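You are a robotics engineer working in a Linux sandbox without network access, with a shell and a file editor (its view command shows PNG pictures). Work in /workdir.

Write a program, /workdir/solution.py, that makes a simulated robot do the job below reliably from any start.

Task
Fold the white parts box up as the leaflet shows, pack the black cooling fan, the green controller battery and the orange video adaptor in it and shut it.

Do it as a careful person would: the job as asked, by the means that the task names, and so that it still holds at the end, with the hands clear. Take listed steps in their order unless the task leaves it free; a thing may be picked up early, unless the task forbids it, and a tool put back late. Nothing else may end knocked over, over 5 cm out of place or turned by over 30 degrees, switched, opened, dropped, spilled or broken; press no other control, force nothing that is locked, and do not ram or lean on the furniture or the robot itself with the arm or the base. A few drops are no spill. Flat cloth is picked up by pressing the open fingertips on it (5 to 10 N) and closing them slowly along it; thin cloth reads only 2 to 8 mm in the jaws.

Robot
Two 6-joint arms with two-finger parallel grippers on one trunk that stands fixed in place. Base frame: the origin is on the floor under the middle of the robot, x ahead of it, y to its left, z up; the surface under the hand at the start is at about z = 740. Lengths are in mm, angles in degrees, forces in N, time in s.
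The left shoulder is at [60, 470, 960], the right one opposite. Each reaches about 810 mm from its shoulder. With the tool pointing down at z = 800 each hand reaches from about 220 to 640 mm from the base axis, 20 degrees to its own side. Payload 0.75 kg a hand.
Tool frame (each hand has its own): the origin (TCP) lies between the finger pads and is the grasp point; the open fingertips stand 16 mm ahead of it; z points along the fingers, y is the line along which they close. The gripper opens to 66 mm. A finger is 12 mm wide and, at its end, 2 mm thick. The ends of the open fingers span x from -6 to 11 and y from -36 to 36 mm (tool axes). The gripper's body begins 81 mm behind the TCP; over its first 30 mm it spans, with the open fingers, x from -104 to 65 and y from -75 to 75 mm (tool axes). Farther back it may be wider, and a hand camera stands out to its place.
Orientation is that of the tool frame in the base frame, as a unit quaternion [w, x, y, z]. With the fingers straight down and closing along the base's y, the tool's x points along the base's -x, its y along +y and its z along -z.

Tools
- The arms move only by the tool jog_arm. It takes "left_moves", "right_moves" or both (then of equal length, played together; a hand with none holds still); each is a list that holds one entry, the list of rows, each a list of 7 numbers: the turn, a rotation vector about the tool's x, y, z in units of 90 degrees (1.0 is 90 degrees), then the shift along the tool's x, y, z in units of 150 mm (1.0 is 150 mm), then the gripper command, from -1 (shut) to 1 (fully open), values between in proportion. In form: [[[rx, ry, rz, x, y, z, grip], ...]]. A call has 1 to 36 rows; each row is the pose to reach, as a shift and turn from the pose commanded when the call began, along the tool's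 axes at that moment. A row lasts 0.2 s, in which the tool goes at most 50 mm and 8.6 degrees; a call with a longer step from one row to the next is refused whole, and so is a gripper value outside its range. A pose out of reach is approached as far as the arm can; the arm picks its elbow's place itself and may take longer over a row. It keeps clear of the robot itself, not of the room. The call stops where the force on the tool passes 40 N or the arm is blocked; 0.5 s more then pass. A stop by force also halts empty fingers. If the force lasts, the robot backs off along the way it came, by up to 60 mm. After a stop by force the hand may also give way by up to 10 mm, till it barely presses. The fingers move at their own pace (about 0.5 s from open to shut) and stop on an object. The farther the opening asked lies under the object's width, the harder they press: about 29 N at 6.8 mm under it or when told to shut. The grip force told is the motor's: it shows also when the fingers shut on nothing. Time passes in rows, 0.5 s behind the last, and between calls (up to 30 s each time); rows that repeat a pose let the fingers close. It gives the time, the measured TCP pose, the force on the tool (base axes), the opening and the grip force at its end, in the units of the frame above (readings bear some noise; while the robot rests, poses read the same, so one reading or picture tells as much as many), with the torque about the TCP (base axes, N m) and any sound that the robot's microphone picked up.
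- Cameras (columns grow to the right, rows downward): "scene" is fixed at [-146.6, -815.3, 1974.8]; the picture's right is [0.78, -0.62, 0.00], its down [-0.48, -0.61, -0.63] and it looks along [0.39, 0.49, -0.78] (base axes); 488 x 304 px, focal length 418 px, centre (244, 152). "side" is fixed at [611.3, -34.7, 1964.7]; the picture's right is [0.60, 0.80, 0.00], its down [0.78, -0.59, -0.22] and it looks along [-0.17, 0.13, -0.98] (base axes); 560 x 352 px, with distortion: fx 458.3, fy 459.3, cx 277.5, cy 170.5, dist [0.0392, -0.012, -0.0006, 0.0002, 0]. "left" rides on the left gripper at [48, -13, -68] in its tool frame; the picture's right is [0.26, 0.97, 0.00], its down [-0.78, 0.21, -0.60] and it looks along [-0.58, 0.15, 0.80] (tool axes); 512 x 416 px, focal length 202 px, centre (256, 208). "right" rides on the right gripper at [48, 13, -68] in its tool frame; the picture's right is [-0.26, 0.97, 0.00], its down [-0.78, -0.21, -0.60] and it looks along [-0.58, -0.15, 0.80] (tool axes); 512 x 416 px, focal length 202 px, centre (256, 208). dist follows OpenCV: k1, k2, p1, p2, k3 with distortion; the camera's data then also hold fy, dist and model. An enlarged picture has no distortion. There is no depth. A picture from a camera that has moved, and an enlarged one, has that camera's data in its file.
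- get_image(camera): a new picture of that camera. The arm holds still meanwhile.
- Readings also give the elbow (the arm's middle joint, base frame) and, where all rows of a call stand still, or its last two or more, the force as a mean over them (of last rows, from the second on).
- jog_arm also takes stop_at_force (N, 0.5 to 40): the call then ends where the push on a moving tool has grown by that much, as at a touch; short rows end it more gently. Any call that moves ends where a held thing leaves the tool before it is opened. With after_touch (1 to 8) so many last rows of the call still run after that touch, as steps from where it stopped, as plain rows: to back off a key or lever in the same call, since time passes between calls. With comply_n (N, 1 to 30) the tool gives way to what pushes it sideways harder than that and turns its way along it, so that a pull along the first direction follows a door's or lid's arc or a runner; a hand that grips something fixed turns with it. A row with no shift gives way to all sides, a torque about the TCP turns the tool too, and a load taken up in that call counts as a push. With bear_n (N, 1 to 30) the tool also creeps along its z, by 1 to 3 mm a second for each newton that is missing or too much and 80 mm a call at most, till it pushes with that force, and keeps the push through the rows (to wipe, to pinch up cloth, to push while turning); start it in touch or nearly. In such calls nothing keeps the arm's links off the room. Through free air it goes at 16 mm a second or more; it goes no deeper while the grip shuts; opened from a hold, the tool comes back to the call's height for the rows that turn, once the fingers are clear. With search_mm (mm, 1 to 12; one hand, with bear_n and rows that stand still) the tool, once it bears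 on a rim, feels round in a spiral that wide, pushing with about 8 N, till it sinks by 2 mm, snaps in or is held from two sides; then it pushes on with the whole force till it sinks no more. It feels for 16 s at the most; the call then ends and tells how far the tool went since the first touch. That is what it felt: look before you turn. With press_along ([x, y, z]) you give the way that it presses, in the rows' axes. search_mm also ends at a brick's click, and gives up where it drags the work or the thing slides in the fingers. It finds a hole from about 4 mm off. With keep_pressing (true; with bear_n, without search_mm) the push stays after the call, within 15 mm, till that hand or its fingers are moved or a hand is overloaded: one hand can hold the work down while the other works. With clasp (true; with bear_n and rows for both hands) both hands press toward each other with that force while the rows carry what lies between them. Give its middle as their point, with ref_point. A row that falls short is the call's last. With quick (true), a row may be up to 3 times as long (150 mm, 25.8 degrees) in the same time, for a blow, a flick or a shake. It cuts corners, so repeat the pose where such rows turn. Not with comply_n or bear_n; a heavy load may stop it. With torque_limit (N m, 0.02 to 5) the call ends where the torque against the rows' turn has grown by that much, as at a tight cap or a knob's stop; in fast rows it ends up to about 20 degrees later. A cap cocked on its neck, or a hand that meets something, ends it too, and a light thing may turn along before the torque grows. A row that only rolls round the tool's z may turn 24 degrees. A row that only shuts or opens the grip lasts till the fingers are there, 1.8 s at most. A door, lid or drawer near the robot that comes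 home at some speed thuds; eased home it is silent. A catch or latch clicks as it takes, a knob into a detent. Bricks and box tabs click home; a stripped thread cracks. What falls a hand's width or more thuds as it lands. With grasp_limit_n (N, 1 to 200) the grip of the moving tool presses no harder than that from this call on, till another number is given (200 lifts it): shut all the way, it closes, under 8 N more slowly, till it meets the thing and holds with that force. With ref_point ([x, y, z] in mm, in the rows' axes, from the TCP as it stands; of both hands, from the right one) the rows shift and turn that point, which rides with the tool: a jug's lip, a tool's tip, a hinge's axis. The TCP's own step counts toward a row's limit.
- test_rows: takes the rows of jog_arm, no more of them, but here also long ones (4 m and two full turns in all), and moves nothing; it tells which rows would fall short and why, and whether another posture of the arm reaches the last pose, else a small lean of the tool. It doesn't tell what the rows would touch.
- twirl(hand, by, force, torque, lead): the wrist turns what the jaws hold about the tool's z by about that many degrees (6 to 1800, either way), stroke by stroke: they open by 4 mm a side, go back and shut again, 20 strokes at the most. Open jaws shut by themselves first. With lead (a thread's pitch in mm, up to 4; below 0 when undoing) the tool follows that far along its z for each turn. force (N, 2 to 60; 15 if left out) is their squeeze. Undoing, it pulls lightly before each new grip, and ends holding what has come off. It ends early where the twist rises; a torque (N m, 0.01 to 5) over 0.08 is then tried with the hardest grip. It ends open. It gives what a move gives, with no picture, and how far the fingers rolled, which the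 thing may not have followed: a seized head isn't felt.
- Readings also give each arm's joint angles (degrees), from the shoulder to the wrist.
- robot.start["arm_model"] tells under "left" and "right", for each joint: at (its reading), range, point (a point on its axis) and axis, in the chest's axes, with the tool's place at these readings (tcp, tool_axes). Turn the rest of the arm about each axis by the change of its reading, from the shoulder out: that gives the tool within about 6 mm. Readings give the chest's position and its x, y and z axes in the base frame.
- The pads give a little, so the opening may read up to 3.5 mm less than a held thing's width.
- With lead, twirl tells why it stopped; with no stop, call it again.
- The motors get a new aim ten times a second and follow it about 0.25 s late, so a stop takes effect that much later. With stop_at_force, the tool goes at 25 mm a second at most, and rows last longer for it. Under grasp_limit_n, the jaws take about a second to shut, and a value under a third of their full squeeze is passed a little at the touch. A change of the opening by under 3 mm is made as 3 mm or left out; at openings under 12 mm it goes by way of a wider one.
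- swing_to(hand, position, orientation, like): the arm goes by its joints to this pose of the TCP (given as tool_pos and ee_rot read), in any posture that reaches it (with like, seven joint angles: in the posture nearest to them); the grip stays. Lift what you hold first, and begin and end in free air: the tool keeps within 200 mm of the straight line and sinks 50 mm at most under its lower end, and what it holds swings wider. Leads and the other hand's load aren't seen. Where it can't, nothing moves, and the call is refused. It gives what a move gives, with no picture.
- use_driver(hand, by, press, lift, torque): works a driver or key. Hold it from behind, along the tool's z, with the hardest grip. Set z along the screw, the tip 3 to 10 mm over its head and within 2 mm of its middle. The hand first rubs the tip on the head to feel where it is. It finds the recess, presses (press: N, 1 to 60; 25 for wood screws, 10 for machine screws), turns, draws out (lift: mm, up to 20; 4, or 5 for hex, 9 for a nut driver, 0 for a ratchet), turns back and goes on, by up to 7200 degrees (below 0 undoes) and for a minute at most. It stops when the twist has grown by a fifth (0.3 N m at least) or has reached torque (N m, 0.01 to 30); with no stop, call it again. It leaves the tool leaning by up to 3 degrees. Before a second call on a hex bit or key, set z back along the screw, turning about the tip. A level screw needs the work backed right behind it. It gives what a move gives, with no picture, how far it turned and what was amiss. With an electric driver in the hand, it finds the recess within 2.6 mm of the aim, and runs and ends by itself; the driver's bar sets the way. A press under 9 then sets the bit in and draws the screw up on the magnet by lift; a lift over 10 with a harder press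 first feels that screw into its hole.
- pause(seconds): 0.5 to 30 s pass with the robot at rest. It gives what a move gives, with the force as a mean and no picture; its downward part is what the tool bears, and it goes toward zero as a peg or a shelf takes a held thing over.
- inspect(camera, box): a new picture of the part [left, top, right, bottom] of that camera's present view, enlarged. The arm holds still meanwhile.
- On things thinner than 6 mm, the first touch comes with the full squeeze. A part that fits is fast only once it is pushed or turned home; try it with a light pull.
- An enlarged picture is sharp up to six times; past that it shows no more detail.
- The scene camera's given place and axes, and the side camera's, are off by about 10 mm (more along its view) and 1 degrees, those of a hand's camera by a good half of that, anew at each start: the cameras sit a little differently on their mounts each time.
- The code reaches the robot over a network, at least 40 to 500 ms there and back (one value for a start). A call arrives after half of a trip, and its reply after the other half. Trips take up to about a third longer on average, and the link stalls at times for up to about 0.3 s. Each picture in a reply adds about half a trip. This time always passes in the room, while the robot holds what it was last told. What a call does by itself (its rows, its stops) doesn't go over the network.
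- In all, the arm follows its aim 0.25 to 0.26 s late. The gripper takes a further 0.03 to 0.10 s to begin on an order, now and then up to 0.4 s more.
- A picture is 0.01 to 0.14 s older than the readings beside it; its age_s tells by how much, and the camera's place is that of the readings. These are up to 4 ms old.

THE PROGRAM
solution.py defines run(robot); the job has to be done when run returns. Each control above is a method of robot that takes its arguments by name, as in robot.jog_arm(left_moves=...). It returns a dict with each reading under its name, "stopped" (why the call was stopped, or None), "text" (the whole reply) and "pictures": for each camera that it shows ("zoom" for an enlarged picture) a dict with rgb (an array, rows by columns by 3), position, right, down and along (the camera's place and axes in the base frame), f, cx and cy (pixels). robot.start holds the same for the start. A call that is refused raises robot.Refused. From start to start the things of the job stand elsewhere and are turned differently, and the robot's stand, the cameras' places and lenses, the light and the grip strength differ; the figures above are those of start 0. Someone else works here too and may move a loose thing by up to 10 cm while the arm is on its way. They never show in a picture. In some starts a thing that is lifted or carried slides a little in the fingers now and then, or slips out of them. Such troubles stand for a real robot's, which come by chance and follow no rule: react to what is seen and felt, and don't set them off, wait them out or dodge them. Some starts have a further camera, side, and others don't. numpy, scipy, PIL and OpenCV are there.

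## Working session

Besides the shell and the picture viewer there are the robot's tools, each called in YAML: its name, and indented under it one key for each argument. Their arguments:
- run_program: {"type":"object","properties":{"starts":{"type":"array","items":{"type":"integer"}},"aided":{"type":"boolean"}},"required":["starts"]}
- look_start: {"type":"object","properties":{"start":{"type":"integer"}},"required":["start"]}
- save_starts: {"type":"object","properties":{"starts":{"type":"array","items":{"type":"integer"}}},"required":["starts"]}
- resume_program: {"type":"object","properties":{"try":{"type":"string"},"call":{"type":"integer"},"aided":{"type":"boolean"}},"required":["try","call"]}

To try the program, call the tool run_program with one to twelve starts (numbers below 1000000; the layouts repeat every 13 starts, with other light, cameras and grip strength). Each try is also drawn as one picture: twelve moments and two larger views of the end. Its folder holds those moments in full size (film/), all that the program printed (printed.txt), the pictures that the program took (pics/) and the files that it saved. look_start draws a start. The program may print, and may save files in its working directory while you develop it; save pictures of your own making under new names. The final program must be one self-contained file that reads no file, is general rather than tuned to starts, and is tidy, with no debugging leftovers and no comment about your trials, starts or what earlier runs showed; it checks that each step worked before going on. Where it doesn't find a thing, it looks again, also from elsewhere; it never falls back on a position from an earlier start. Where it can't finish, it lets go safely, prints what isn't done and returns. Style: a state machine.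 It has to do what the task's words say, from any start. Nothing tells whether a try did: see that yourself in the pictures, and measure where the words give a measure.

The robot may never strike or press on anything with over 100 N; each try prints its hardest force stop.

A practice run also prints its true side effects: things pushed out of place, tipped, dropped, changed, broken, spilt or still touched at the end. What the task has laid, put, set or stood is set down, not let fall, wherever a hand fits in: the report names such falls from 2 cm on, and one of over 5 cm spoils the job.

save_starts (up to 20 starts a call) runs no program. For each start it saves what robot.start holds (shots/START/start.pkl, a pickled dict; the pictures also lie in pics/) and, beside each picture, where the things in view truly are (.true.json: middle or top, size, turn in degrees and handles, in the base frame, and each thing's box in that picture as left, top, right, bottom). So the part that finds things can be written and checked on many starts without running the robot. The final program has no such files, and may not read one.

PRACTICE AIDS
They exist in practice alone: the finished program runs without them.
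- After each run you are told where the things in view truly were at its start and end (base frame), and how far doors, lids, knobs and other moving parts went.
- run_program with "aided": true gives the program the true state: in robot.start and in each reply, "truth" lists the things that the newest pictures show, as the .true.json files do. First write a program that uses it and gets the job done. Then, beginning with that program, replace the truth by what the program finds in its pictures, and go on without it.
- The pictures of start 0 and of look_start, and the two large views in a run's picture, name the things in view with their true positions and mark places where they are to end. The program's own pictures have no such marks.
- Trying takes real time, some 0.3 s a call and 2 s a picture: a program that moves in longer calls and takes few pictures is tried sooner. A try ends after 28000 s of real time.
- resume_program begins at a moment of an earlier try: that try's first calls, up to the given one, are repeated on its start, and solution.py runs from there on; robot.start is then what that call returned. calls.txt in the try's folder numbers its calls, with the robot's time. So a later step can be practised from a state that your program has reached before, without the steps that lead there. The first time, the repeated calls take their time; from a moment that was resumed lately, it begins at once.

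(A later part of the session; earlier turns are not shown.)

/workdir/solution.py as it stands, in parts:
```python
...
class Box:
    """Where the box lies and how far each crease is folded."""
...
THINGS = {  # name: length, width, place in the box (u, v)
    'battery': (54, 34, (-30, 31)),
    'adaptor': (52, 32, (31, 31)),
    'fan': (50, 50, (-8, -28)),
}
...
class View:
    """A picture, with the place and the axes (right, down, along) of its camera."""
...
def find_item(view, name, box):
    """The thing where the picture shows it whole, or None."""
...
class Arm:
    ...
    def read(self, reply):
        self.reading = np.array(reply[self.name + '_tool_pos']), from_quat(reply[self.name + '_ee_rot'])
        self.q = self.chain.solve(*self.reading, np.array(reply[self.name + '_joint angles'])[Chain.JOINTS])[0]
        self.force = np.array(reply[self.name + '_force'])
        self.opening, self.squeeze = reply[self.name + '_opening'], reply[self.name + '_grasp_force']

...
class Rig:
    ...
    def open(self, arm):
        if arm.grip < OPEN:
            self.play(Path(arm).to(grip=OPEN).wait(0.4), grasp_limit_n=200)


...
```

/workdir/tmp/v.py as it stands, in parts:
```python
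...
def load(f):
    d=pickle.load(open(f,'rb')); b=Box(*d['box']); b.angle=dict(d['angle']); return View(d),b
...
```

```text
truly, at the start (base frame, mm): white parts box middle [325.0, 141.0, 741.0], turned -12.0 degrees; black cooling fan middle [436.0, -206.0, 748.0], turned -54.0 degrees; white parts box inside top [326.0, 142.0, 743.0], turned -12.0 degrees; green controller battery middle [543.0, -187.0, 748.0], turned 55.0 degrees; orange video adaptor middle [508.0, -40.0, 748.0], turned 64.0 degrees; green test plug middle [415.0, -338.0, 745.0], turned 90.0 degrees; red test plug middle [445.0, -362.0, 745.0], turned 90.0 degrees; yellow test plug middle [475.0, -354.0, 745.0], turned 90.0 degrees; white test plug middle [505.0, -346.0, 745.0], turned 90.0 degrees; black test plug middle [535.0, -338.0, 745.0], turned 90.0 degrees; white parts box front wall middle [306.0, 44.0, 741.0], turned to -0.0 degrees (shut 90.0, open 0.0); white parts box wall top middle [300.0, 18.0, 741.0], turned to -0.0 degrees (shut 90.0, open 0.0); white parts box left front ear middle [198.0, 63.0, 741.0], turned to -0.0 degrees (shut 90.0, open 0.0); white parts box inner wall middle [295.0, -7.0, 741.0], turned to 0.0 degrees (shut 90.0, open 0.0); white parts box left side middle [218.0, 163.0, 741.0], turned to 0.0 degrees (shut 90.0, open 0.0); blue test plug middle [565.0, -362.0, 745.0], turned 90.0 degrees
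truly, at the end (base frame, mm): white parts box middle [370.0, -14.0, 741.0], turned -5.0 degrees; black cooling fan middle [359.0, -40.0, 751.0], turned -4.0 degrees; white parts box inside top [371.0, -12.0, 743.0], turned -5.0 degrees; green controller battery middle [343.0, 22.0, 751.0], turned 86.0 degrees; orange video adaptor middle [403.0, 21.0, 751.0], turned 86.0 degrees; red test plug middle [445.0, -362.0, 745.0], turned 90.0 degrees; green test plug middle [415.0, -338.0, 745.0], turned 90.0 degrees; yellow test plug middle [475.0, -354.0, 745.0], turned 90.0 degrees; white test plug middle [505.0, -346.0, 745.0], turned 90.0 degrees; black test plug middle [535.0, -338.0, 745.0], turned 90.0 degrees; blue test plug middle [565.0, -362.0, 745.0], turned 90.0 degrees; orange test plug middle [595.0, -354.0, 745.0], turned 90.0 degrees
truly, parts that move: white parts box front wall turns from 90 (shut) to 0 (open) degrees: -0 at the start, -0.3 to 93.1 on the way, 89.4 at the end; white parts box wall top turns from 90 (shut) to 0 (open) degrees: -0 at the start, -0.1 to 101.6 on the way, 80.4 at the end; white parts box left front ear turns from 90 (shut) to 0 (open) degrees: -0 at the start, -10.6 to 133.8 on the way, 89.6 at the end; white parts box inner wall turns from 90 (shut) to 0 (open) degrees: 0 at the start, -0.5 to 108.9 on the way, 98.6 at the end; white parts box left side turns from 90 (shut) to 0 (open) degrees: 0 at the start, 0 to 139.5 on the way, 89.5 at the end; white parts box lid flap turns from 90 (shut) to 0 (open) degrees: 0 at the start, 0 to 108.7 on the way, 85 at the end; white parts box left lid wing turns from 90 (shut) to 0 (open) degrees: 0 at the start, 0 to 152.4 on the way, 89.2 at the end; white parts box lid turns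 from 90 (shut) to 0 (open) degrees: 0 at the start, -0.7 to 94.6 on the way, 94.6 at the end
Looking again after a mishap in creasing the inner wall: stopped in row 2 (left hand): the force on the tool passed its limit at 40 N (the readings are from after the stop); the commanded pose is now the measured one
Done: the box is folded up, packed and shut.

start 48: the program ran to its end; ended at 1971 s after 651 calls; force stops 0; side effects: none; picture: runs/105_start48/film.png
truly, at the start (base frame, mm): white parts box middle [515.0, 177.0, 741.0], turned 166.0 degrees; black cooling fan middle [688.0, -180.0, 748.0], turned -96.0 degrees; white parts box inside top [515.0, 175.0, 743.0], turned 166.0 degrees; green controller battery middle [473.0, -189.0, 748.0], turned 159.0 degrees; orange video adaptor middle [593.0, -197.0, 748.0], turned 52.0 degrees; white parts box right back ear middle [386.0, 107.0, 741.0], turned to 0.0 degrees (shut 90.0, open 0.0); white parts box right lid wing middle [372.0, 10.0, 741.0], turned to 0.0 degrees (shut 90.0, open 0.0); white parts box right side middle [409.0, 203.0, 741.0], turned to 0.0 degrees (shut 90.0, open 0.0); white parts box back wall middle [492.0, 81.0, 741.0], turned to -0.0 degrees (shut 90.0, open 0.0); white parts box lid middle [469.0, -11.0, 741.0], turned to 0.0 degrees (shut 90.0, open 0.0); white parts box lid flap middle [448.0, -98.0, 741.0], turned to 0.0 degrees (shut 90.0, open 0.0); white parts box right front ear middle [434.0, 302.0, 741.0], turned to -0.0 degrees (shut 90.0, open 0.0); white parts box left lid wing middle [565.0, -37.0, 741.0], turned to 0.0 degrees (shut 90.0, open 0.0); white parts box front wall middle [539.0, 274.0, 741.0], turned to -0.0 degrees (shut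 90.0, open 0.0); white parts box left back ear middle [598.0, 55.0, 741.0], turned to 0.0 degrees (shut 90.0, open 0.0)
truly, at the end (base frame, mm): white parts box middle [373.0, -23.0, 741.0], turned -4.0 degrees; black cooling fan middle [364.0, -53.0, 751.0], turned -94.0 degrees; white parts box inside top [373.0, -22.0, 743.0], turned -4.0 degrees; green controller battery middle [343.0, 6.0, 751.0], turned 86.0 degrees; orange video adaptor middle [404.0, 8.0, 751.0], turned 86.0 degrees; green test plug middle [465.0, -388.0, 745.0], turned 90.0 degrees; red test plug middle [495.0, -412.0, 745.0], turned 90.0 degrees; yellow test plug middle [525.0, -404.0, 745.0], turned 90.0 degrees; white test plug middle [555.0, -396.0, 745.0], turned 90.0 degrees; black test plug middle [585.0, -388.0, 745.0], turned 90.0 degrees; blue test plug middle [615.0, -412.0, 745.0], turned 90.0 degrees; orange test plug middle [645.0, -404.0, 745.0], turned 90.0 degrees
truly, parts that move: white parts box right back ear turns from 90 (shut) to 0 (open) degrees: 0 at the start, -1.4 to 139.6 on the way, 89.6 at the end; white parts box right lid wing turns from 90 (shut) to 0 (open) degrees: 0 at the start, 0 to 154.3 on the way, 88.7 at the end; white parts box right side turns from 90 (shut) to 0 (open) degrees: 0 at the start, 0 to 134.4 on the way, 89.5 at the end; white parts box back wall turns from 90 (shut) to 0 (open) degrees: -0 at the start, -0.7 to 90.6 on the way, 87.3 at the end; white parts box lid turns from 90 (shut) to 0 (open) degrees: 0 at the start, -0.3 to 94.4 on the way, 94.4 at the end; white parts box lid flap turns from 90 (shut) to 0 (open) degrees: 0 at the start, 0 to 121.5 on the way, 85.2 at the end; white parts box right front ear turns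 from 90 (shut) to 0 (open) degrees: -0 at the start, -1.3 to 141.5 on the way, 89.6 at the end; white parts box left lid wing turns from 90 (shut) to 0 (open) degrees: 0 at the start, 0 to 152.9 on the way, 89.9 at the end
Done: the box is folded up, packed and shut.

start 49: the program ran to its end; ended at 2229 s after 788 calls; force stops 0; side effects: none; picture: runs/105_start49/film.png
truly, at the start (base frame, mm): white parts box middle [524.0, 217.0, 741.0], turned 15.0 degrees; black cooling fan middle [529.0, -228.0, 748.0], turned 99.0 degrees; white parts box inside top [524.0, 218.0, 743.0], turned 15.0 degrees; green controller battery middle [368.0, -110.0, 748.0], turned -175.0 degrees; orange video adaptor middle [650.0, -188.0, 748.0], turned 102.0 degrees; white parts box left front ear middle [446.0, 90.0, 741.0], turned to -0.0 degrees (shut 90.0, open 0.0); white parts box left side middle [419.0, 188.0, 741.0], turned to 0.0 degrees (shut 90.0, open 0.0); green test plug middle [415.0, -338.0, 745.0], turned 90.0 degrees; red test plug middle [445.0, -362.0, 745.0], turned 90.0 degrees; white parts box left back ear middle [393.0, 283.0, 741.0], turned to 0.0 degrees (shut 90.0, open 0.0); yellow test plug middle [475.0, -354.0, 745.0], turned 90.0 degrees; white test plug middle [505.0, -346.0, 745.0], turned 90.0 degrees; white parts box front wall middle [551.0, 121.0, 741.0], turned to -0.0 degrees (shut 90.0, open 0.0); white parts box wall top middle [557.0, 96.0, 741.0], turned to 0.0 degrees (shut 90.0, open 0.0); black test plug middle [535.0, -338.0, 745.0], turned 90.0 degrees; white parts box inner wall middle [564.0, 71.0, 741.0], turned to 0.0 degrees (shut 90.0, open 0.0)
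truly, at the end (base frame, mm): white parts box middle [343.0, -4.0, 741.0], turned 5.0 degrees; black cooling fan middle [337.0, -31.0, 751.0], turned -175.0 degrees; white parts box inside top [343.0, -2.0, 743.0], turned 5.0 degrees; green controller battery middle [312.0, 22.0, 751.0], turned -86.0 degrees; orange video adaptor middle [371.0, 32.0, 751.0], turned 95.0 degrees; red test plug middle [445.0, -362.0, 745.0], turned 90.0 degrees; green test plug middle [415.0, -338.0, 745.0], turned 90.0 degrees; yellow test plug middle [475.0, -354.0, 745.0], turned 90.0 degrees; white test plug middle [505.0, -346.0, 745.0], turned 90.0 degrees; black test plug middle [535.0, -338.0, 745.0], turned 90.0 degrees; blue test plug middle [565.0, -362.0, 745.0], turned 90.0 degrees; orange test plug middle [595.0, -354.0, 745.0], turned 90.0 degrees
truly, parts that move: white parts box left front ear turns from 90 (shut) to 0 (open) degrees: -0 at the start, -27.6 to 132 on the way, 89.6 at the end; white parts box left side turns from 90 (shut) to 0 (open) degrees: 0 at the start, 0 to 147.8 on the way, 89.5 at the end; white parts box left back ear turns from 90 (shut) to 0 (open) degrees: 0 at the start, -27.9 to 139.4 on the way, 89.6 at the end; white parts box front wall turns from 90 (shut) to 0 (open) degrees: -0 at the start, -0.4 to 93.5 on the way, 89.4 at the end; white parts box wall top turns from 90 (shut) to 0 (open) degrees: 0 at the start, -0.6 to 110.4 on the way, 83.1 at the end; white parts box inner wall turns from 90 (shut) to 0 (open) degrees: 0 at the start, 0 to 107.7 on the way, 95.9 at the end; white parts box lid flap turns from 90 (shut) to 0 (open) degrees: 0 at the start, 0 to 115.7 on the way, 85 at the end; white parts box left lid wing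 turns from 90 (shut) to 0 (open) degrees: 0 at the start, 0 to 150.6 on the way, 87.6 at the end
Looking again after a mishap in packing the things: the fan does not show
Done: the box is folded up, packed and shut.

start 50: the program ran to its end; ended at 1855 s after 641 calls; force stops 0; side effects: none; picture: runs/105_start50/film.png
truly, at the start (base frame, mm): white parts box middle [409.0, 289.0, 741.0], turned 160.0 degrees; black cooling fan middle [467.0, -140.0, 748.0], turned 143.0 degrees; white parts box inside top [409.0, 287.0, 743.0], turned 160.0 degrees; green controller battery middle [550.0, -66.0, 748.0], turned 37.0 degrees; orange video adaptor middle [574.0, -245.0, 748.0], turned -19.0 degrees; white parts box lid flap middle [313.0, 23.0, 741.0], turned to 0.0 degrees (shut 90.0, open 0.0); white parts box left lid wing middle [436.0, 71.0, 741.0], turned to 0.0 degrees (shut 90.0, open 0.0); white parts box back wall middle [375.0, 196.0, 741.0], turned to -0.0 degrees (shut 90.0, open 0.0); white parts box lid middle [344.0, 107.0, 741.0], turned to 0.0 degrees (shut 90.0, open 0.0); white parts box right back ear middle [273.0, 233.0, 741.0], turned to 0.0 degrees (shut 90.0, open 0.0); white parts box right side middle [306.0, 326.0, 741.0], turned to 0.0 degrees (shut 90.0, open 0.0); white parts box right lid wing middle [249.0, 138.0, 741.0], turned to 0.0 degrees (shut 90.0, open 0.0); white parts box left back ear middle [478.0, 159.0, 741.0], turned to 0.0 degrees (shut 90.0, open 0.0); white parts box left side middle [512.0, 252.0, 741.0], turned to 0.0 degrees (shut 90.0, open 0.0); white parts box front wall middle [443.0, 383.0, 741.0], turned to -0.0 degrees (shut 90.0, open 0.0); white parts box right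 front ear middle [341.0, 422.0, 741.0], turned to -0.0 degrees (shut 90.0, open 0.0)
truly, at the end (base frame, mm): white parts box middle [379.0, -23.0, 741.0], turned 0.0 degrees; black cooling fan middle [369.0, -50.0, 751.0], turned -180.0 degrees; white parts box inside top [379.0, -22.0, 743.0], turned 0.0 degrees; green controller battery middle [346.0, 6.0, 751.0], turned 90.0 degrees; orange video adaptor middle [407.0, 12.0, 751.0], turned 90.0 degrees; red test plug middle [445.0, -362.0, 745.0], turned 90.0 degrees; green test plug middle [415.0, -338.0, 745.0], turned 90.0 degrees; yellow test plug middle [475.0, -354.0, 745.0], turned 90.0 degrees; white test plug middle [505.0, -346.0, 745.0], turned 90.0 degrees; black test plug middle [535.0, -338.0, 745.0], turned 90.0 degrees; blue test plug middle [565.0, -362.0, 745.0], turned 90.0 degrees; orange test plug middle [595.0, -354.0, 745.0], turned 90.0 degrees
truly, parts that move: white parts box lid flap turns from 90 (shut) to 0 (open) degrees: 0 at the start, 0 to 111.8 on the way, 85 at the end; white parts box left lid wing turns from 90 (shut) to 0 (open) degrees: 0 at the start, 0 to 155.9 on the way, 89 at the end; white parts box back wall turns from 90 (shut) to 0 (open) degrees: -0 at the start, -0.6 to 90.6 on the way, 87.3 at the end; white parts box lid turns from 90 (shut) to 0 (open) degrees: 0 at the start, -1 to 94.6 on the way, 94.6 at the end; white parts box right back ear turns from 90 (shut) to 0 (open) degrees: 0 at the start, -22.5 to 145.6 on the way, 89.6 at the end; white parts box right side turns from 90 (shut) to 0 (open) degrees: 0 at the start, 0 to 146.2 on the way, 89.5 at the end; white parts box right lid wing turns from 90 (shut) to 0 (open) degrees: 0 at the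 start, 0 to 159.4 on the way, 91.1 at the end; white parts box left back ear turns from 90 (shut) to 0 (open) degrees: 0 at the start, -25.2 to 146 on the way, 89.6 at the end
Done: the box is folded up, packed and shut.

start 51: the program ran to its end; ended at 1981 s after 669 calls; force stops 1, the hardest at 40 N; side effects: none; picture: runs/105_start51/film.png
truly, at the start (base frame, mm): white parts box middle [437.0, 334.0, 741.0], turned 157.0 degrees; black cooling fan middle [386.0, -158.0, 748.0], turned 108.0 degrees; white parts box inside top [437.0, 333.0, 743.0], turned 157.0 degrees; green controller battery middle [338.0, -29.0, 748.0], turned -59.0 degrees; orange video adaptor middle [622.0, -200.0, 748.0], turned -114.0 degrees; white parts box lid flap middle [326.0, 75.0, 741.0], turned to 0.0 degrees (shut 90.0, open 0.0); white parts box back wall middle [398.0, 243.0, 741.0], turned to -0.0 degrees (shut 90.0, open 0.0); white parts box lid middle [361.0, 157.0, 741.0], turned to 0.0 degrees (shut 90.0, open 0.0); white parts box right back ear middle [298.0, 287.0, 741.0], turned to 0.0 degrees (shut 90.0, open 0.0); white parts box right lid wing middle [269.0, 193.0, 741.0], turned to 0.0 degrees (shut 90.0, open 0.0); white parts box left lid wing middle [451.0, 115.0, 741.0], turned to 0.0 degrees (shut 90.0, open 0.0); white parts box left back ear middle [499.0, 201.0, 741.0], turned to 0.0 degrees (shut 90.0, open 0.0); green test plug middle [415.0, -288.0, 745.0], turned 90.0 degrees; white parts box right side middle [337.0, 377.0, 741.0], turned to 0.0 degrees (shut 90.0, open 0.0); red test plug middle [445.0, -312.0, 745.0], turned 90.0 degrees; white parts box left side middle [538.0, 291.0, 741.0], turned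 to 0.0 degrees (shut 90.0, open 0.0)
truly, at the end (base frame, mm): white parts box middle [371.0, -21.0, 741.0], turned -4.0 degrees; white parts box inside top [372.0, -19.0, 743.0], turned -4.0 degrees; green controller battery middle [344.0, 12.0, 751.0], turned -95.0 degrees; orange video adaptor middle [403.0, 4.0, 751.0], turned -95.0 degrees; red test plug middle [445.0, -312.0, 745.0], turned 90.0 degrees; green test plug middle [415.0, -288.0, 745.0], turned 90.0 degrees; yellow test plug middle [475.0, -304.0, 745.0], turned 90.0 degrees; white test plug middle [505.0, -296.0, 745.0], turned 90.0 degrees; black test plug middle [535.0, -288.0, 745.0], turned 90.0 degrees; blue test plug middle [565.0, -312.0, 745.0], turned 90.0 degrees
truly, parts that move: white parts box lid flap turns from 90 (shut) to 0 (open) degrees: 0 at the start, 0 to 121.8 on the way, 87.5 at the end; white parts box back wall turns from 90 (shut) to 0 (open) degrees: -0 at the start, -0.4 to 90.6 on the way, 89.3 at the end; white parts box lid turns from 90 (shut) to 0 (open) degrees: 0 at the start, -0.2 to 92.6 on the way, 92.6 at the end; white parts box right back ear turns from 90 (shut) to 0 (open) degrees: 0 at the start, -27 to 145.2 on the way, 89.5 at the end; white parts box right lid wing turns from 90 (shut) to 0 (open) degrees: 0 at the start, -0.1 to 152 on the way, 87.6 at the end; white parts box left lid wing turns from 90 (shut) to 0 (open) degrees: 0 at the start, 0 to 155.8 on the way, 89.5 at the end; white parts box left back ear turns from 90 (shut) to 0 (open) degrees: 0 at the start, -27.9 to 146.3 on the way, 89.5 at the end; white parts box right side turns from 90 (shut) to 0 (open) degrees: 0 at the start, 0 to 146 on the way, 89.3 at the end
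Looking again after a mishap in folding the sides up: stopped in row 6 (left hand): the force on the tool passed its limit at 40 N (the readings are from after the stop); the commanded pose is now the measured one
Done: the box is folded up, packed and shut.

start 52: the program ran to its end; ended at 1627 s after 611 calls; force stops 2, the hardest at 40 N; side effects: none; picture: runs/105_start52/film.png
truly, at the start (base frame, mm): white parts box middle [420.0, 224.0, 741.0], turned 10.0 degrees; black cooling fan middle [400.0, -43.0, 748.0], turned 25.0 degrees; white parts box inside top [420.0, 226.0, 743.0], turned 10.0 degrees; green controller battery middle [548.0, 32.0, 748.0], turned -80.0 degrees; orange video adaptor middle [495.0, -71.0, 748.0], turned 175.0 degrees; white parts box back wall middle [403.0, 322.0, 741.0], turned to -0.0 degrees (shut 90.0, open 0.0); white parts box lid middle [387.0, 415.0, 741.0], turned to 0.0 degrees (shut 90.0, open 0.0); white parts box right back ear middle [511.0, 340.0, 741.0], turned to 0.0 degrees (shut 90.0, open 0.0); white parts box left back ear middle [296.0, 303.0, 741.0], turned to 0.0 degrees (shut 90.0, open 0.0); white parts box right lid wing middle [485.0, 434.0, 741.0], turned to 0.0 degrees (shut 90.0, open 0.0); white parts box left lid wing middle [289.0, 401.0, 741.0], turned to 0.0 degrees (shut 90.0, open 0.0); white parts box lid flap middle [372.0, 503.0, 741.0], turned to 0.0 degrees (shut 90.0, open 0.0); white parts box inner wall middle [445.0, 76.0, 741.0], turned to 0.0 degrees (shut 90.0, open 0.0); white parts box left front ear middle [330.0, 106.0, 741.0], turned to -0.0 degrees (shut 90.0, open 0.0); white parts box right side middle [528.0, 242.0, 741.0], turned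 to 0.0 degrees (shut 90.0, open 0.0); white parts box left side middle [312.0, 206.0, 741.0], turned to 0.0 degrees (shut 90.0, open 0.0)
truly, at the end (base frame, mm): white parts box middle [341.0, 18.0, 741.0], turned 5.0 degrees; black cooling fan middle [333.0, -8.0, 751.0], turned 5.0 degrees; white parts box inside top [341.0, 19.0, 743.0], turned 5.0 degrees; green controller battery middle [305.0, 48.0, 751.0], turned -86.0 degrees; orange video adaptor middle [370.0, 45.0, 751.0], turned -86.0 degrees; red test plug middle [445.0, -312.0, 745.0], turned 90.0 degrees; green test plug middle [415.0, -288.0, 745.0], turned 90.0 degrees; yellow test plug middle [475.0, -304.0, 745.0], turned 90.0 degrees; white test plug middle [505.0, -296.0, 745.0], turned 90.0 degrees; black test plug middle [535.0, -288.0, 745.0], turned 90.0 degrees; blue test plug middle [565.0, -312.0, 745.0], turned 90.0 degrees; orange test plug middle [595.0, -304.0, 745.0], turned 90.0 degrees
truly, parts that move: white parts box back wall turns from 90 (shut) to 0 (open) degrees: -0 at the start, -0.4 to 90.6 on the way, 87.3 at the end; white parts box lid turns from 90 (shut) to 0 (open) degrees: 0 at the start, -0.7 to 94.1 on the way, 94.1 at the end; white parts box right back ear turns from 90 (shut) to 0 (open) degrees: 0 at the start, -6 to 139.5 on the way, 89.5 at the end; white parts box left back ear turns from 90 (shut) to 0 (open) degrees: 0 at the start, -30.8 to 144.2 on the way, 89.5 at the end; white parts box right lid wing turns from 90 (shut) to 0 (open) degrees: 0 at the start, 0 to 153 on the way, 88.3 at the end; white parts box left lid wing turns from 90 (shut) to 0 (open) degrees: 0 at the start, 0 to 149 on the way, 87.6 at the end; white parts box lid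 flap turns from 90 (shut) to 0 (open) degrees: 0 at the start, 0 to 119.7 on the way, 85.5 at the end; white parts box inner wall turns from 90 (shut) to 0 (open) degrees: 0 at the start, 0 to 109.3 on the way, 96 at the end
Done: the box is folded up, packed and shut.

start 53: the program ran to its end; ended at 1742 s after 653 calls; force stops 1, the hardest at 40 N; side effects: none; picture: runs/105_start53/film.png
truly, at the start (base frame, mm): white parts box middle [445.0, 84.0, 741.0], turned 8.0 degrees; black cooling fan middle [330.0, -191.0, 748.0], turned -58.0 degrees; white parts box inside top [445.0, 86.0, 743.0], turned 8.0 degrees; green controller battery middle [455.0, -177.0, 748.0], turned 96.0 degrees; orange video adaptor middle [597.0, -122.0, 748.0], turned -104.0 degrees; white parts box left back ear middle [323.0, 167.0, 741.0], turned to 0.0 degrees (shut 90.0, open 0.0); white parts box left side middle [337.0, 69.0, 741.0], turned to 0.0 degrees (shut 90.0, open 0.0); white parts box back wall middle [431.0, 183.0, 741.0], turned to -0.0 degrees (shut 90.0, open 0.0); white parts box left lid wing middle [319.0, 265.0, 741.0], turned to 0.0 degrees (shut 90.0, open 0.0); white parts box left front ear middle [351.0, -32.0, 741.0], turned to -0.0 degrees (shut 90.0, open 0.0); green test plug middle [415.0, -338.0, 745.0], turned 90.0 degrees; red test plug middle [445.0, -362.0, 745.0], turned 90.0 degrees; white parts box lid middle [418.0, 276.0, 741.0], turned to 0.0 degrees (shut 90.0, open 0.0); yellow test plug middle [475.0, -354.0, 745.0], turned 90.0 degrees; white parts box front wall middle [459.0, -14.0, 741.0], turned to -0.0 degrees (shut 90.0, open 0.0); white test plug middle [505.0, -346.0, 745.0], turned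 90.0 degrees
truly, at the end (base frame, mm): white parts box middle [373.0, -37.0, 741.0], turned 0.0 degrees; black cooling fan middle [363.0, -65.0, 751.0], turned -88.0 degrees; white parts box inside top [373.0, -35.0, 743.0], turned 0.0 degrees; green controller battery middle [339.0, -5.0, 751.0], turned 90.0 degrees; orange video adaptor middle [402.0, -8.0, 751.0], turned -90.0 degrees; red test plug middle [445.0, -362.0, 745.0], turned 90.0 degrees; green test plug middle [415.0, -338.0, 745.0], turned 90.0 degrees; yellow test plug middle [475.0, -354.0, 745.0], turned 90.0 degrees; white test plug middle [505.0, -346.0, 745.0], turned 90.0 degrees
truly, parts that move: white parts box left back ear turns from 90 (shut) to 0 (open) degrees: 0 at the start, -14.2 to 150.7 on the way, 90.2 at the end; white parts box left side turns from 90 (shut) to 0 (open) degrees: 0 at the start, 0 to 141.2 on the way, 89.5 at the end; white parts box back wall turns from 90 (shut) to 0 (open) degrees: -0 at the start, -3.6 to 90.6 on the way, 87.8 at the end; white parts box left lid wing turns from 90 (shut) to 0 (open) degrees: 0 at the start, 0 to 148.8 on the way, 87.6 at the end; white parts box left front ear turns from 90 (shut) to 0 (open) degrees: -0 at the start, -14.2 to 140.8 on the way, 89.6 at the end; white parts box lid turns from 90 (shut) to 0 (open) degrees: 0 at the start, -0.5 to 94.2 on the way, 94.2 at the end; white parts box front wall turns from 90 (shut) to 0 (open) degrees: -0 at the start, -0.3 to 95.6 on the way, 89.4 at the end; white parts box lid flap turns from 90 (shut) to 0 (open) degrees: 0 at the start, 0 to 118.5 on the way, 85.6 at the end
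Done: the box is folded up, packed and shut.

start 54: the program ran to its end; ended at 2024 s after 707 calls; force stops 0; side effects: none; picture: runs/105_start54/film.png
truly, at the start (base frame, mm): white parts box middle [539.0, 210.0, 741.0], turned 177.0 degrees; black cooling fan middle [321.0, 30.0, 748.0], turned 1.0 degrees; white parts box inside top [539.0, 208.0, 743.0], turned 177.0 degrees; green controller battery middle [417.0, -126.0, 748.0], turned 180.0 degrees; orange video adaptor middle [530.0, -217.0, 748.0], turned 173.0 degrees; white parts box right back ear middle [425.0, 116.0, 741.0], turned to 0.0 degrees (shut 90.0, open 0.0); white parts box right side middle [430.0, 215.0, 741.0], turned to 0.0 degrees (shut 90.0, open 0.0); white parts box right lid wing middle [431.0, 18.0, 741.0], turned to 0.0 degrees (shut 90.0, open 0.0); white parts box right front ear middle [434.0, 316.0, 741.0], turned to -0.0 degrees (shut 90.0, open 0.0); white parts box back wall middle [534.0, 111.0, 741.0], turned to -0.0 degrees (shut 90.0, open 0.0); white parts box lid middle [530.0, 17.0, 741.0], turned to 0.0 degrees (shut 90.0, open 0.0); white parts box front wall middle [543.0, 309.0, 741.0], turned to -0.0 degrees (shut 90.0, open 0.0); white parts box lid flap middle [526.0, -73.0, 741.0], turned to 0.0 degrees (shut 90.0, open 0.0); white parts box wall top middle [544.0, 335.0, 741.0], turned to -0.0 degrees (shut 90.0, open 0.0); white parts box inner wall middle [546.0, 360.0, 741.0], turned to 0.0 degrees (shut 90.0, open 0.0)
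truly, at the end (base frame, mm): white parts box middle [326.0, -13.0, 741.0], turned 0.0 degrees; black cooling fan middle [315.0, -39.0, 751.0], turned 0.0 degrees; white parts box inside top [326.0, -12.0, 743.0], turned 0.0 degrees; green controller battery middle [294.0, 16.0, 751.0], turned 90.0 degrees; orange video adaptor middle [356.0, 16.0, 751.0], turned -90.0 degrees; red test plug middle [445.0, -362.0, 745.0], turned 90.0 degrees; green test plug middle [415.0, -338.0, 745.0], turned 90.0 degrees; yellow test plug middle [475.0, -354.0, 745.0], turned 90.0 degrees; white test plug middle [505.0, -346.0, 745.0], turned 90.0 degrees; black test plug middle [535.0, -338.0, 745.0], turned 90.0 degrees; blue test plug middle [565.0, -362.0, 745.0], turned 90.0 degrees; orange test plug middle [595.0, -354.0, 745.0], turned 90.0 degrees
truly, parts that move: white parts box right back ear turns from 90 (shut) to 0 (open) degrees: 0 at the start, -26.1 to 145.8 on the way, 89.5 at the end; white parts box right side turns from 90 (shut) to 0 (open) degrees: 0 at the start, 0 to 147 on the way, 89.5 at the end; white parts box right lid wing turns from 90 (shut) to 0 (open) degrees: 0 at the start, 0 to 155.3 on the way, 88.4 at the end; white parts box right front ear turns from 90 (shut) to 0 (open) degrees: -0 at the start, -25.8 to 131 on the way, 89.6 at the end; white parts box back wall turns from 90 (shut) to 0 (open) degrees: -0 at the start, -0.4 to 90.6 on the way, 87.3 at the end; white parts box lid turns from 90 (shut) to 0 (open) degrees: 0 at the start, -1 to 94.5 on the way, 94.5 at the end; white parts box front wall turns from 90 (shut) to 0 (open) degrees: -0 at the start, -0.4 to 92.4 on the way, 89.4 at the end; white parts box lid flap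 turns from 90 (shut) to 0 (open) degrees: 0 at the start, -0.2 to 116.5 on the way, 85.2 at the end
Done: the box is folded up, packed and shut.

start 55: the program ran to its end; ended at 2091 s after 781 calls; force stops 0; side effects: none; picture: runs/105_start55/film.png
truly, at the start (base frame, mm): white parts box middle [308.0, 171.0, 741.0], turned -13.0 degrees; black cooling fan middle [280.0, -77.0, 748.0], turned -96.0 degrees; white parts box inside top [309.0, 173.0, 743.0], turned -13.0 degrees; green controller battery middle [512.0, -174.0, 748.0], turned -41.0 degrees; orange video adaptor middle [547.0, 8.0, 748.0], turned 144.0 degrees; white parts box back wall middle [331.0, 268.0, 741.0], turned to -0.0 degrees (shut 90.0, open 0.0); white parts box right back ear middle [437.0, 243.0, 741.0], turned to 0.0 degrees (shut 90.0, open 0.0); white parts box right side middle [415.0, 146.0, 741.0], turned to 0.0 degrees (shut 90.0, open 0.0); white parts box inner wall middle [274.0, 24.0, 741.0], turned to 0.0 degrees (shut 90.0, open 0.0); white parts box lid middle [352.0, 359.0, 741.0], turned to 0.0 degrees (shut 90.0, open 0.0); white parts box right lid wing middle [449.0, 340.0, 741.0], turned to 0.0 degrees (shut 90.0, open 0.0); white parts box right front ear middle [392.0, 47.0, 741.0], turned to -0.0 degrees (shut 90.0, open 0.0); white parts box left back ear middle [225.0, 292.0, 741.0], turned to 0.0 degrees (shut 90.0, open 0.0); white parts box wall top middle [280.0, 49.0, 741.0], turned to -0.0 degrees (shut 90.0, open 0.0); white parts box front wall middle [286.0, 74.0, 741.0], turned to -0.0 degrees (shut 90.0, open 0.0); white parts box left side middle [202.0, 196.0, 741.0], turned to 0.0 degrees (shut 90.0,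 open 0.0)
truly, at the end (base frame, mm): white parts box middle [364.0, -96.0, 741.0], turned 6.0 degrees; black cooling fan middle [358.0, -132.0, 751.0], turned -84.0 degrees; white parts box inside top [364.0, -94.0, 743.0], turned 6.0 degrees; green controller battery middle [330.0, -72.0, 751.0], turned -84.0 degrees; orange video adaptor middle [389.0, -59.0, 751.0], turned 96.0 degrees; red test plug middle [445.0, -362.0, 745.0], turned 90.0 degrees; green test plug middle [415.0, -338.0, 745.0], turned 90.0 degrees; yellow test plug middle [475.0, -354.0, 745.0], turned 90.0 degrees; white test plug middle [505.0, -346.0, 745.0], turned 90.0 degrees; black test plug middle [535.0, -338.0, 745.0], turned 90.0 degrees; blue test plug middle [565.0, -362.0, 745.0], turned 90.0 degrees; orange test plug middle [595.0, -354.0, 745.0], turned 90.0 degrees; white parts box wall top middle [371.0, -169.0, 787.0], turned to 85.2 degrees (shut 90.0, open 0.0); white parts box left front ear middle [314.0, -175.0, 764.0], turned to 89.6 degrees (shut 90.0, open 0.0); white parts box front wall middle [372.0, -172.0, 764.0], turned to 89.4 degrees (shut 90.0, open 0.0); white parts box inner wall middle [371.0, -165.0, 765.0], turned to 93.8 degrees (shut 90.0, open 0.0)
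truly, parts that move: white parts box back wall turns from 90 (shut) to 0 (open) degrees: -0 at the start, -0.6 to 90.6 on the way, 87.3 at the end; white parts box right back ear turns from 90 (shut) to 0 (open) degrees: 0 at the start, -11.5 to 154.2 on the way, 89.4 at the end; white parts box right side turns from 90 (shut) to 0 (open) degrees: 0 at the start, 0 to 140.4 on the way, 89.4 at the end; white parts box inner wall turns from 90 (shut) to 0 (open) degrees: 0 at the start, 0 to 109.9 on the way, 93.8 at the end; white parts box lid turns from 90 (shut) to 0 (open) degrees: 0 at the start, -0.7 to 94.1 on the way, 94.1 at the end; white parts box right lid wing turns from 90 (shut) to 0 (open) degrees: 0 at the start, 0 to 154.5 on the way, 88.2 at the end; white parts box right front ear turns from 90 (shut) to 0 (open) degrees: -0 at the start, -11.2 to 142.7 on the way, 89.6 at the end; white parts box left back ear turns from 90 (shut) to 0 (open) degrees: 0 at the start, -7.4 to 154.2 on the way, 89.4 at the end
Done: the box is folded up, packed and shut.
```

```bash
cd /workdir && ls runs/105_start51 runs/105_start51/film && ls runs/105_start51/pics | tail -30 && tail -5 runs/105_start51/calls.txt | cut -c1-200; cat tmp/mont.py
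```

```text
runs/105_start51:
calls.txt
film
film.png
pics
printed.txt
solution.py

runs/105_start51/film:
00_0s.png
01_50s.png
02_97s.png
03_179s.png
04_296s.png
05_426s.png
06_687s.png
07_901s.png
08_1124s.png
09_1393s.png
10_1633s.png
11_1981s.png
665_right.json
665_right.png
667_right.json
667_right.png
669_right.json
669_right.png
671_right.json
671_right.png
673_right.json
673_right.png
675_right.json
675_right.png
677_right.json
677_right.png
679_right.json
679_right.png
681_right.json
681_right.png
683_right.json
683_right.png
685_right.json
685_right.png
687_right.json
687_right.png
689_right.json
689_right.png
691_right.json
691_right.png
730_left.json
730_left.png
665 1959.5 s jog_arm
666 1962.2 s jog_arm
667 1969.0 s jog_arm
668 1969.3 s get_image
669 1980.6 s jog_arm
import sys,os
from PIL import Image, ImageDraw
out=sys.argv[1]; cols=int(sys.argv[2]); fs=sys.argv[3:]
ims=[Image.open(f).convert('RGB') for f in fs]
w=int(os.environ.get('W',380))
ims=[i.resize((w,int(i.height*w/i.width)),Image.LANCZOS) for i in ims]
rows=[ims[i:i+cols] for i in range(0,len(ims),cols)]
M=Image.new('RGB',(w*cols,sum(max(i.height for i in r) for r in rows))); y=0;k=0
for r in rows:
    for j,i in enumerate(r):
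        ImageDraw.Draw(i).text((3,3),fs[k].split('/')[-1][:-4],fill='red'); M.paste(i,(w*j,y)); k+=1
    y+=max(i.height for i in r)
M.save(out)
```

View /workdir/runs/105_start51/film.png

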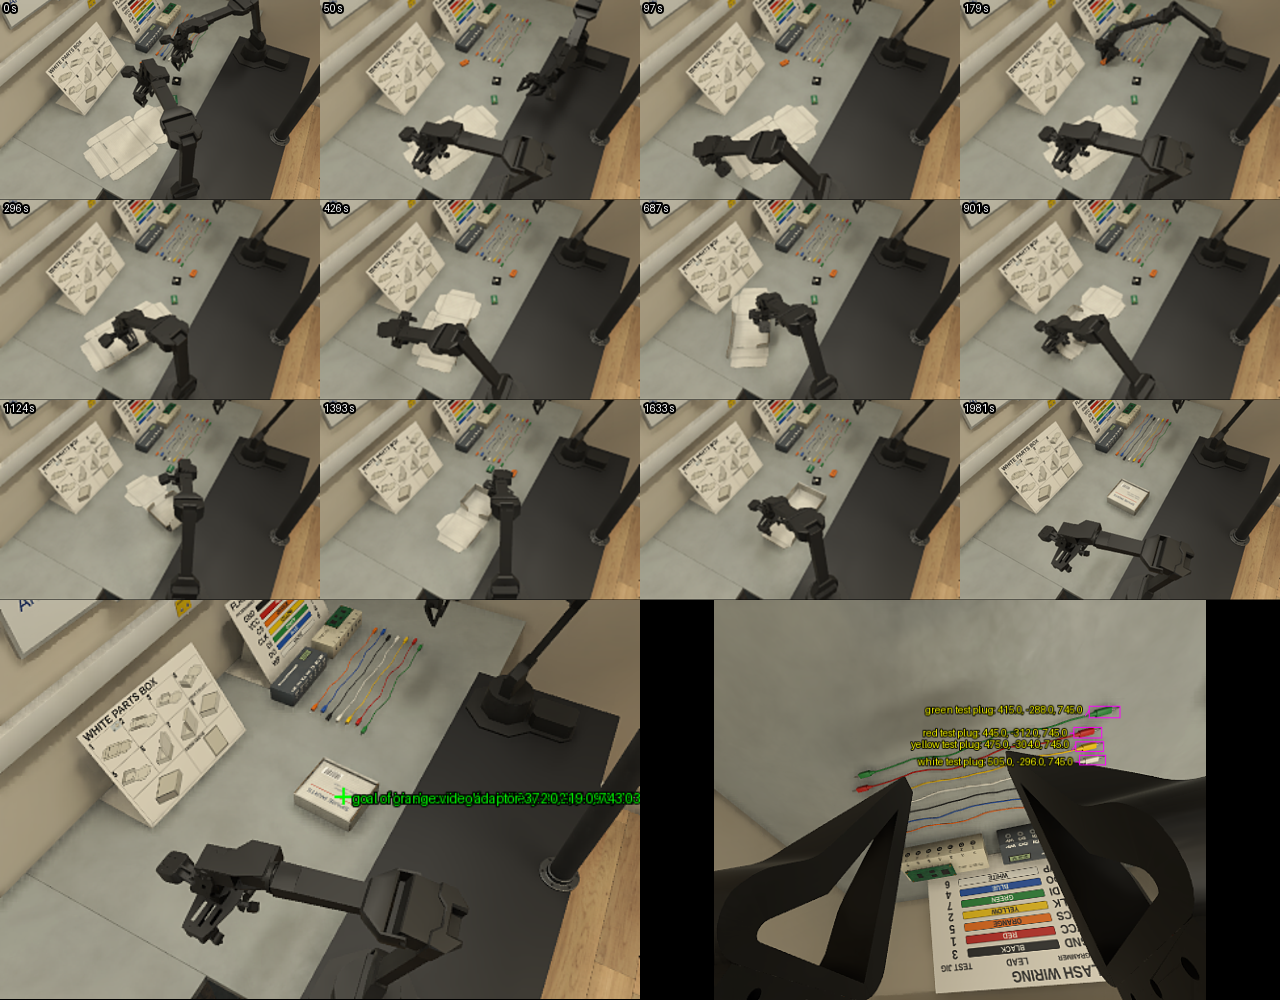

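```bash
cd /workdir && A=""; B=""; for s in 44 45 46 47 48 49 50 51 52 53 54 55; do d=runs/105_start$s/pics; r=$(ls $d/*_right.png | sort -V | tail -2 | head -1); l=$(ls $d/*_left.png | sort -V | tail -1); cp $r tmp/p$s.png; cp $l tmp/s$s.png; A="$A tmp/p$s.png"; B="$B tmp/s$s.png"; done; W=380 python3 tmp/mont.py tmp/packed105.png 4 $A; W=380 python3 tmp/mont.py tmp/shut105.png 4 $B
```

```text
(no output)
```

View /workdir/tmp/packed105.png

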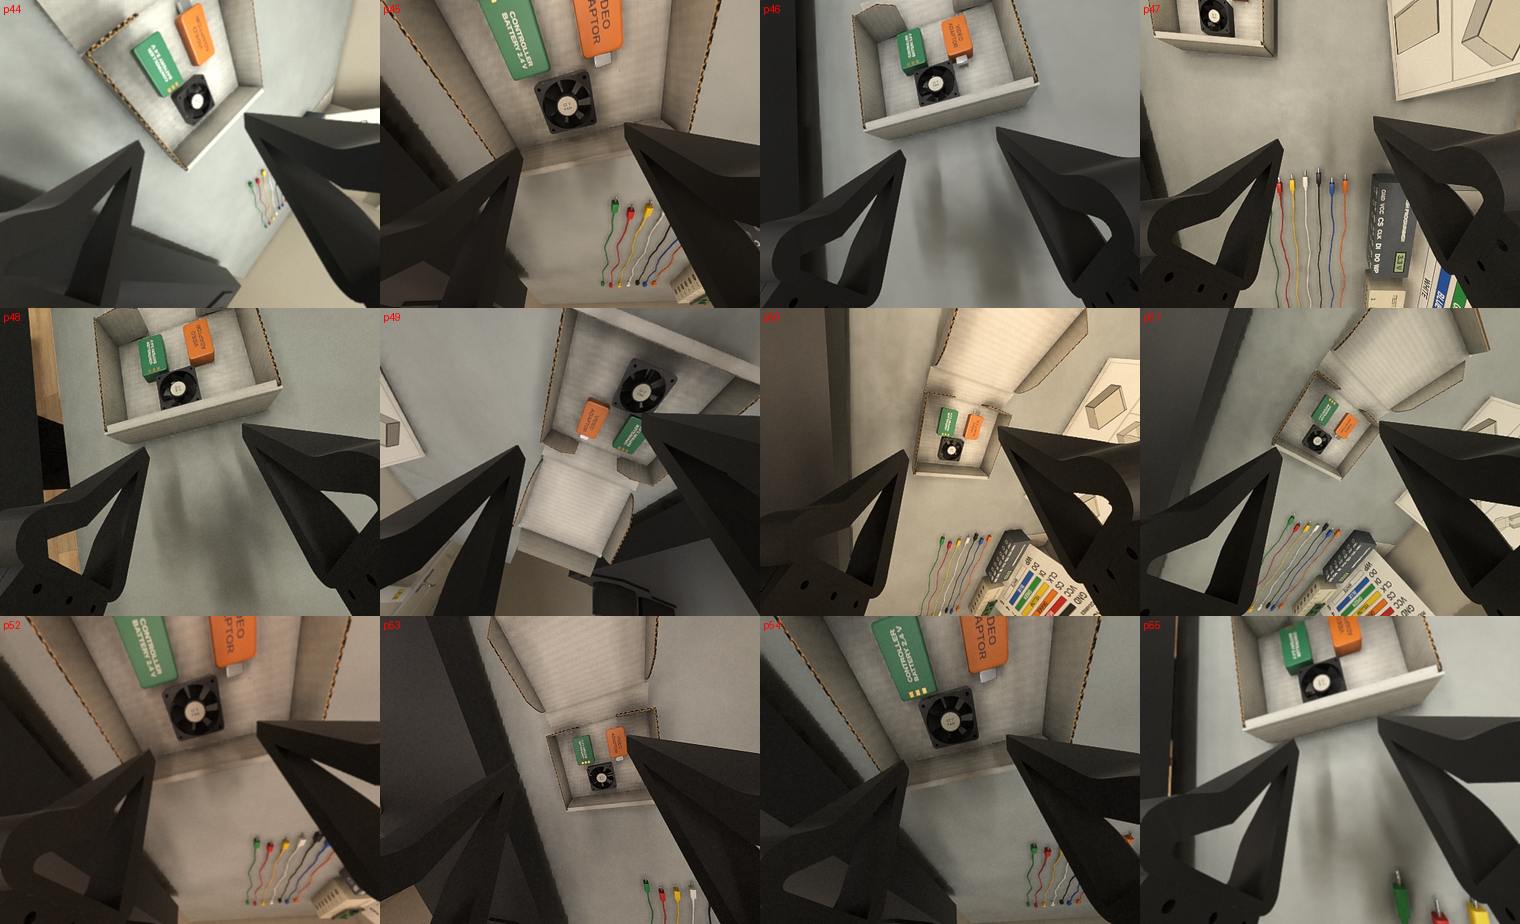

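View /workdir/tmp/shut105.png

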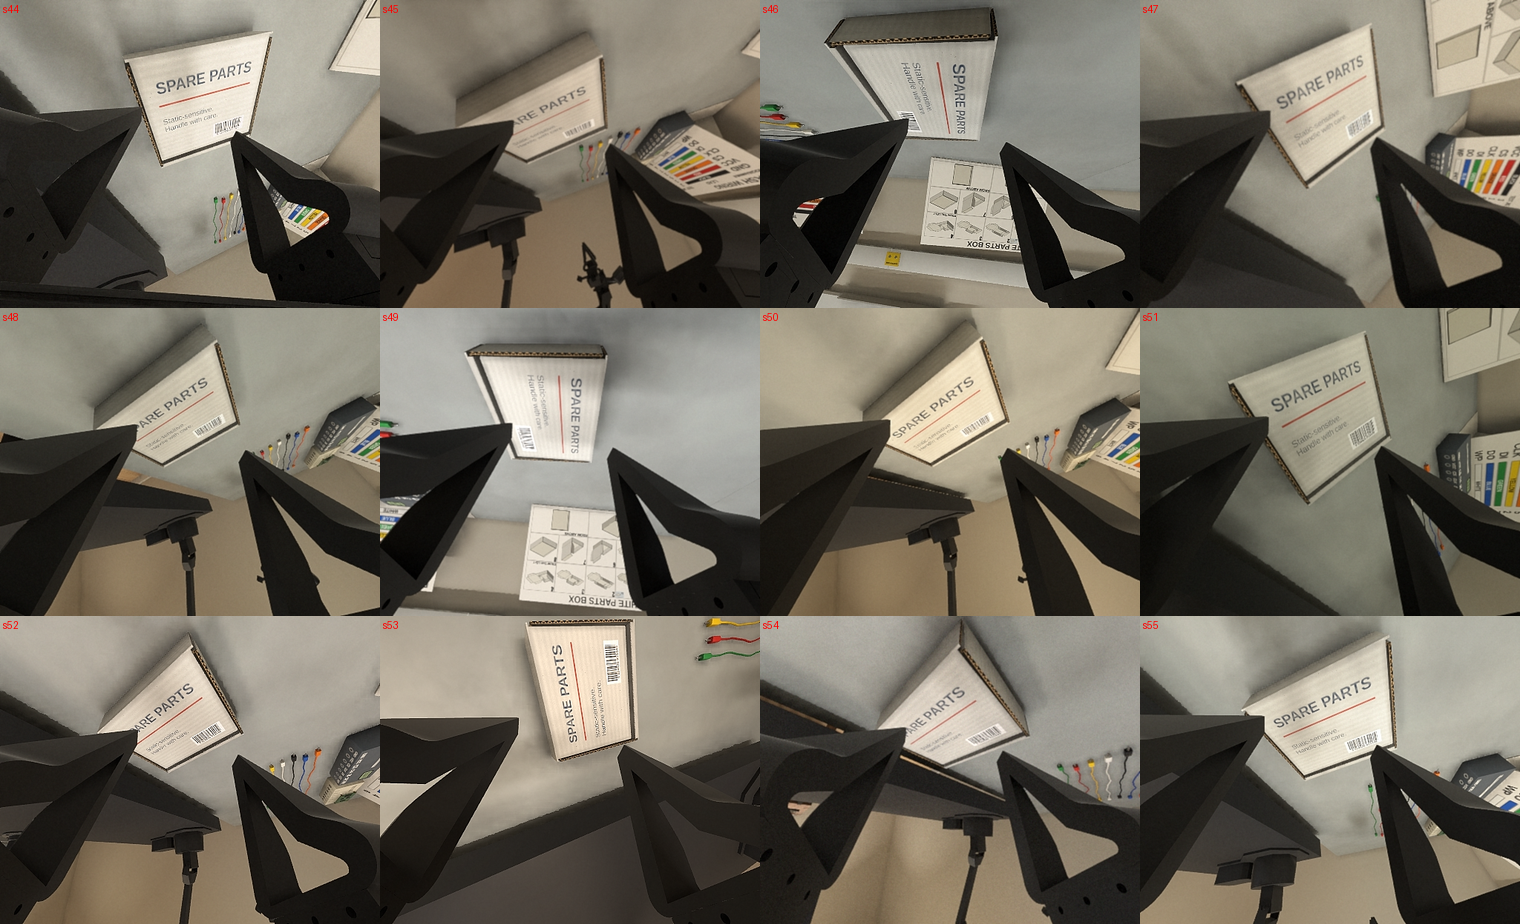

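```bash
cd /workdir && cat > tmp/fan105.py <<'EOF'
import glob,json,sys
from PIL import Image
exec(open('/workdir/solution.py').read())
out=[]
for s,place in ((44,(378,-30,-1)),(49,(343,3,5))):
    fs=sorted(glob.glob(f'runs/105_start{s}/pics/*_*.png'),key=lambda f:int(f.split('/')[-1].split('_')[0]))[-30:]
    row=[]
    for f in fs:
        p=json.load(open(f[:-3]+'json')); p['rgb']=np.array(Image.open(f).convert('RGB'))
        v=View(p); row.append(f.split('/')[-1][:-4]+':'+''.join(n[0] for n in THINGS if find_item(v,n,Box(*place))))
    print(s,' '.join(row))
EOF
python3 tmp/fan105.py; cmp solution.py runs/105_start55/solution.py && echo same file as tried; grep -nE "open\(|pickle|truth|import os|aided" solution.py
```

```text
44 613_right:b 615_right:b 621_right:b 623_right:a 630_right:ba 632_right:f 634_right:f 640_right:ba 642_right:ba 644_right:ba 646_right: 648_right:a 650_right: 652_right:baf 654_right:ba 656_right:ba 658_right: 660_right: 662_right:ba 664_right:b 666_right: 668_right: 671_left: 673_left: 675_left: 677_left: 681_right:baf 683_right:baf 686_right:ba 721_left:
49 737_left:f 741_right:ba 747_right:b 750_right:a 756_right:a 758_right:f 764_right:ba 766_right:ba 768_right:ba 770_right: 772_right: 774_right:ba 776_right: 778_right: 780_right:b 782_right: 784_right:ba 786_right:ba 788_right:ba 790_right: 792_right: 795_left:a 797_left: 799_left: 801_left: 804_right:ba 807_right:ba 812_right:a 814_right: 852_left:
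same file as tried
1036:    def open(self, arm):
1066:    rig.open(arm)
2221:        rig.open(arm)
```

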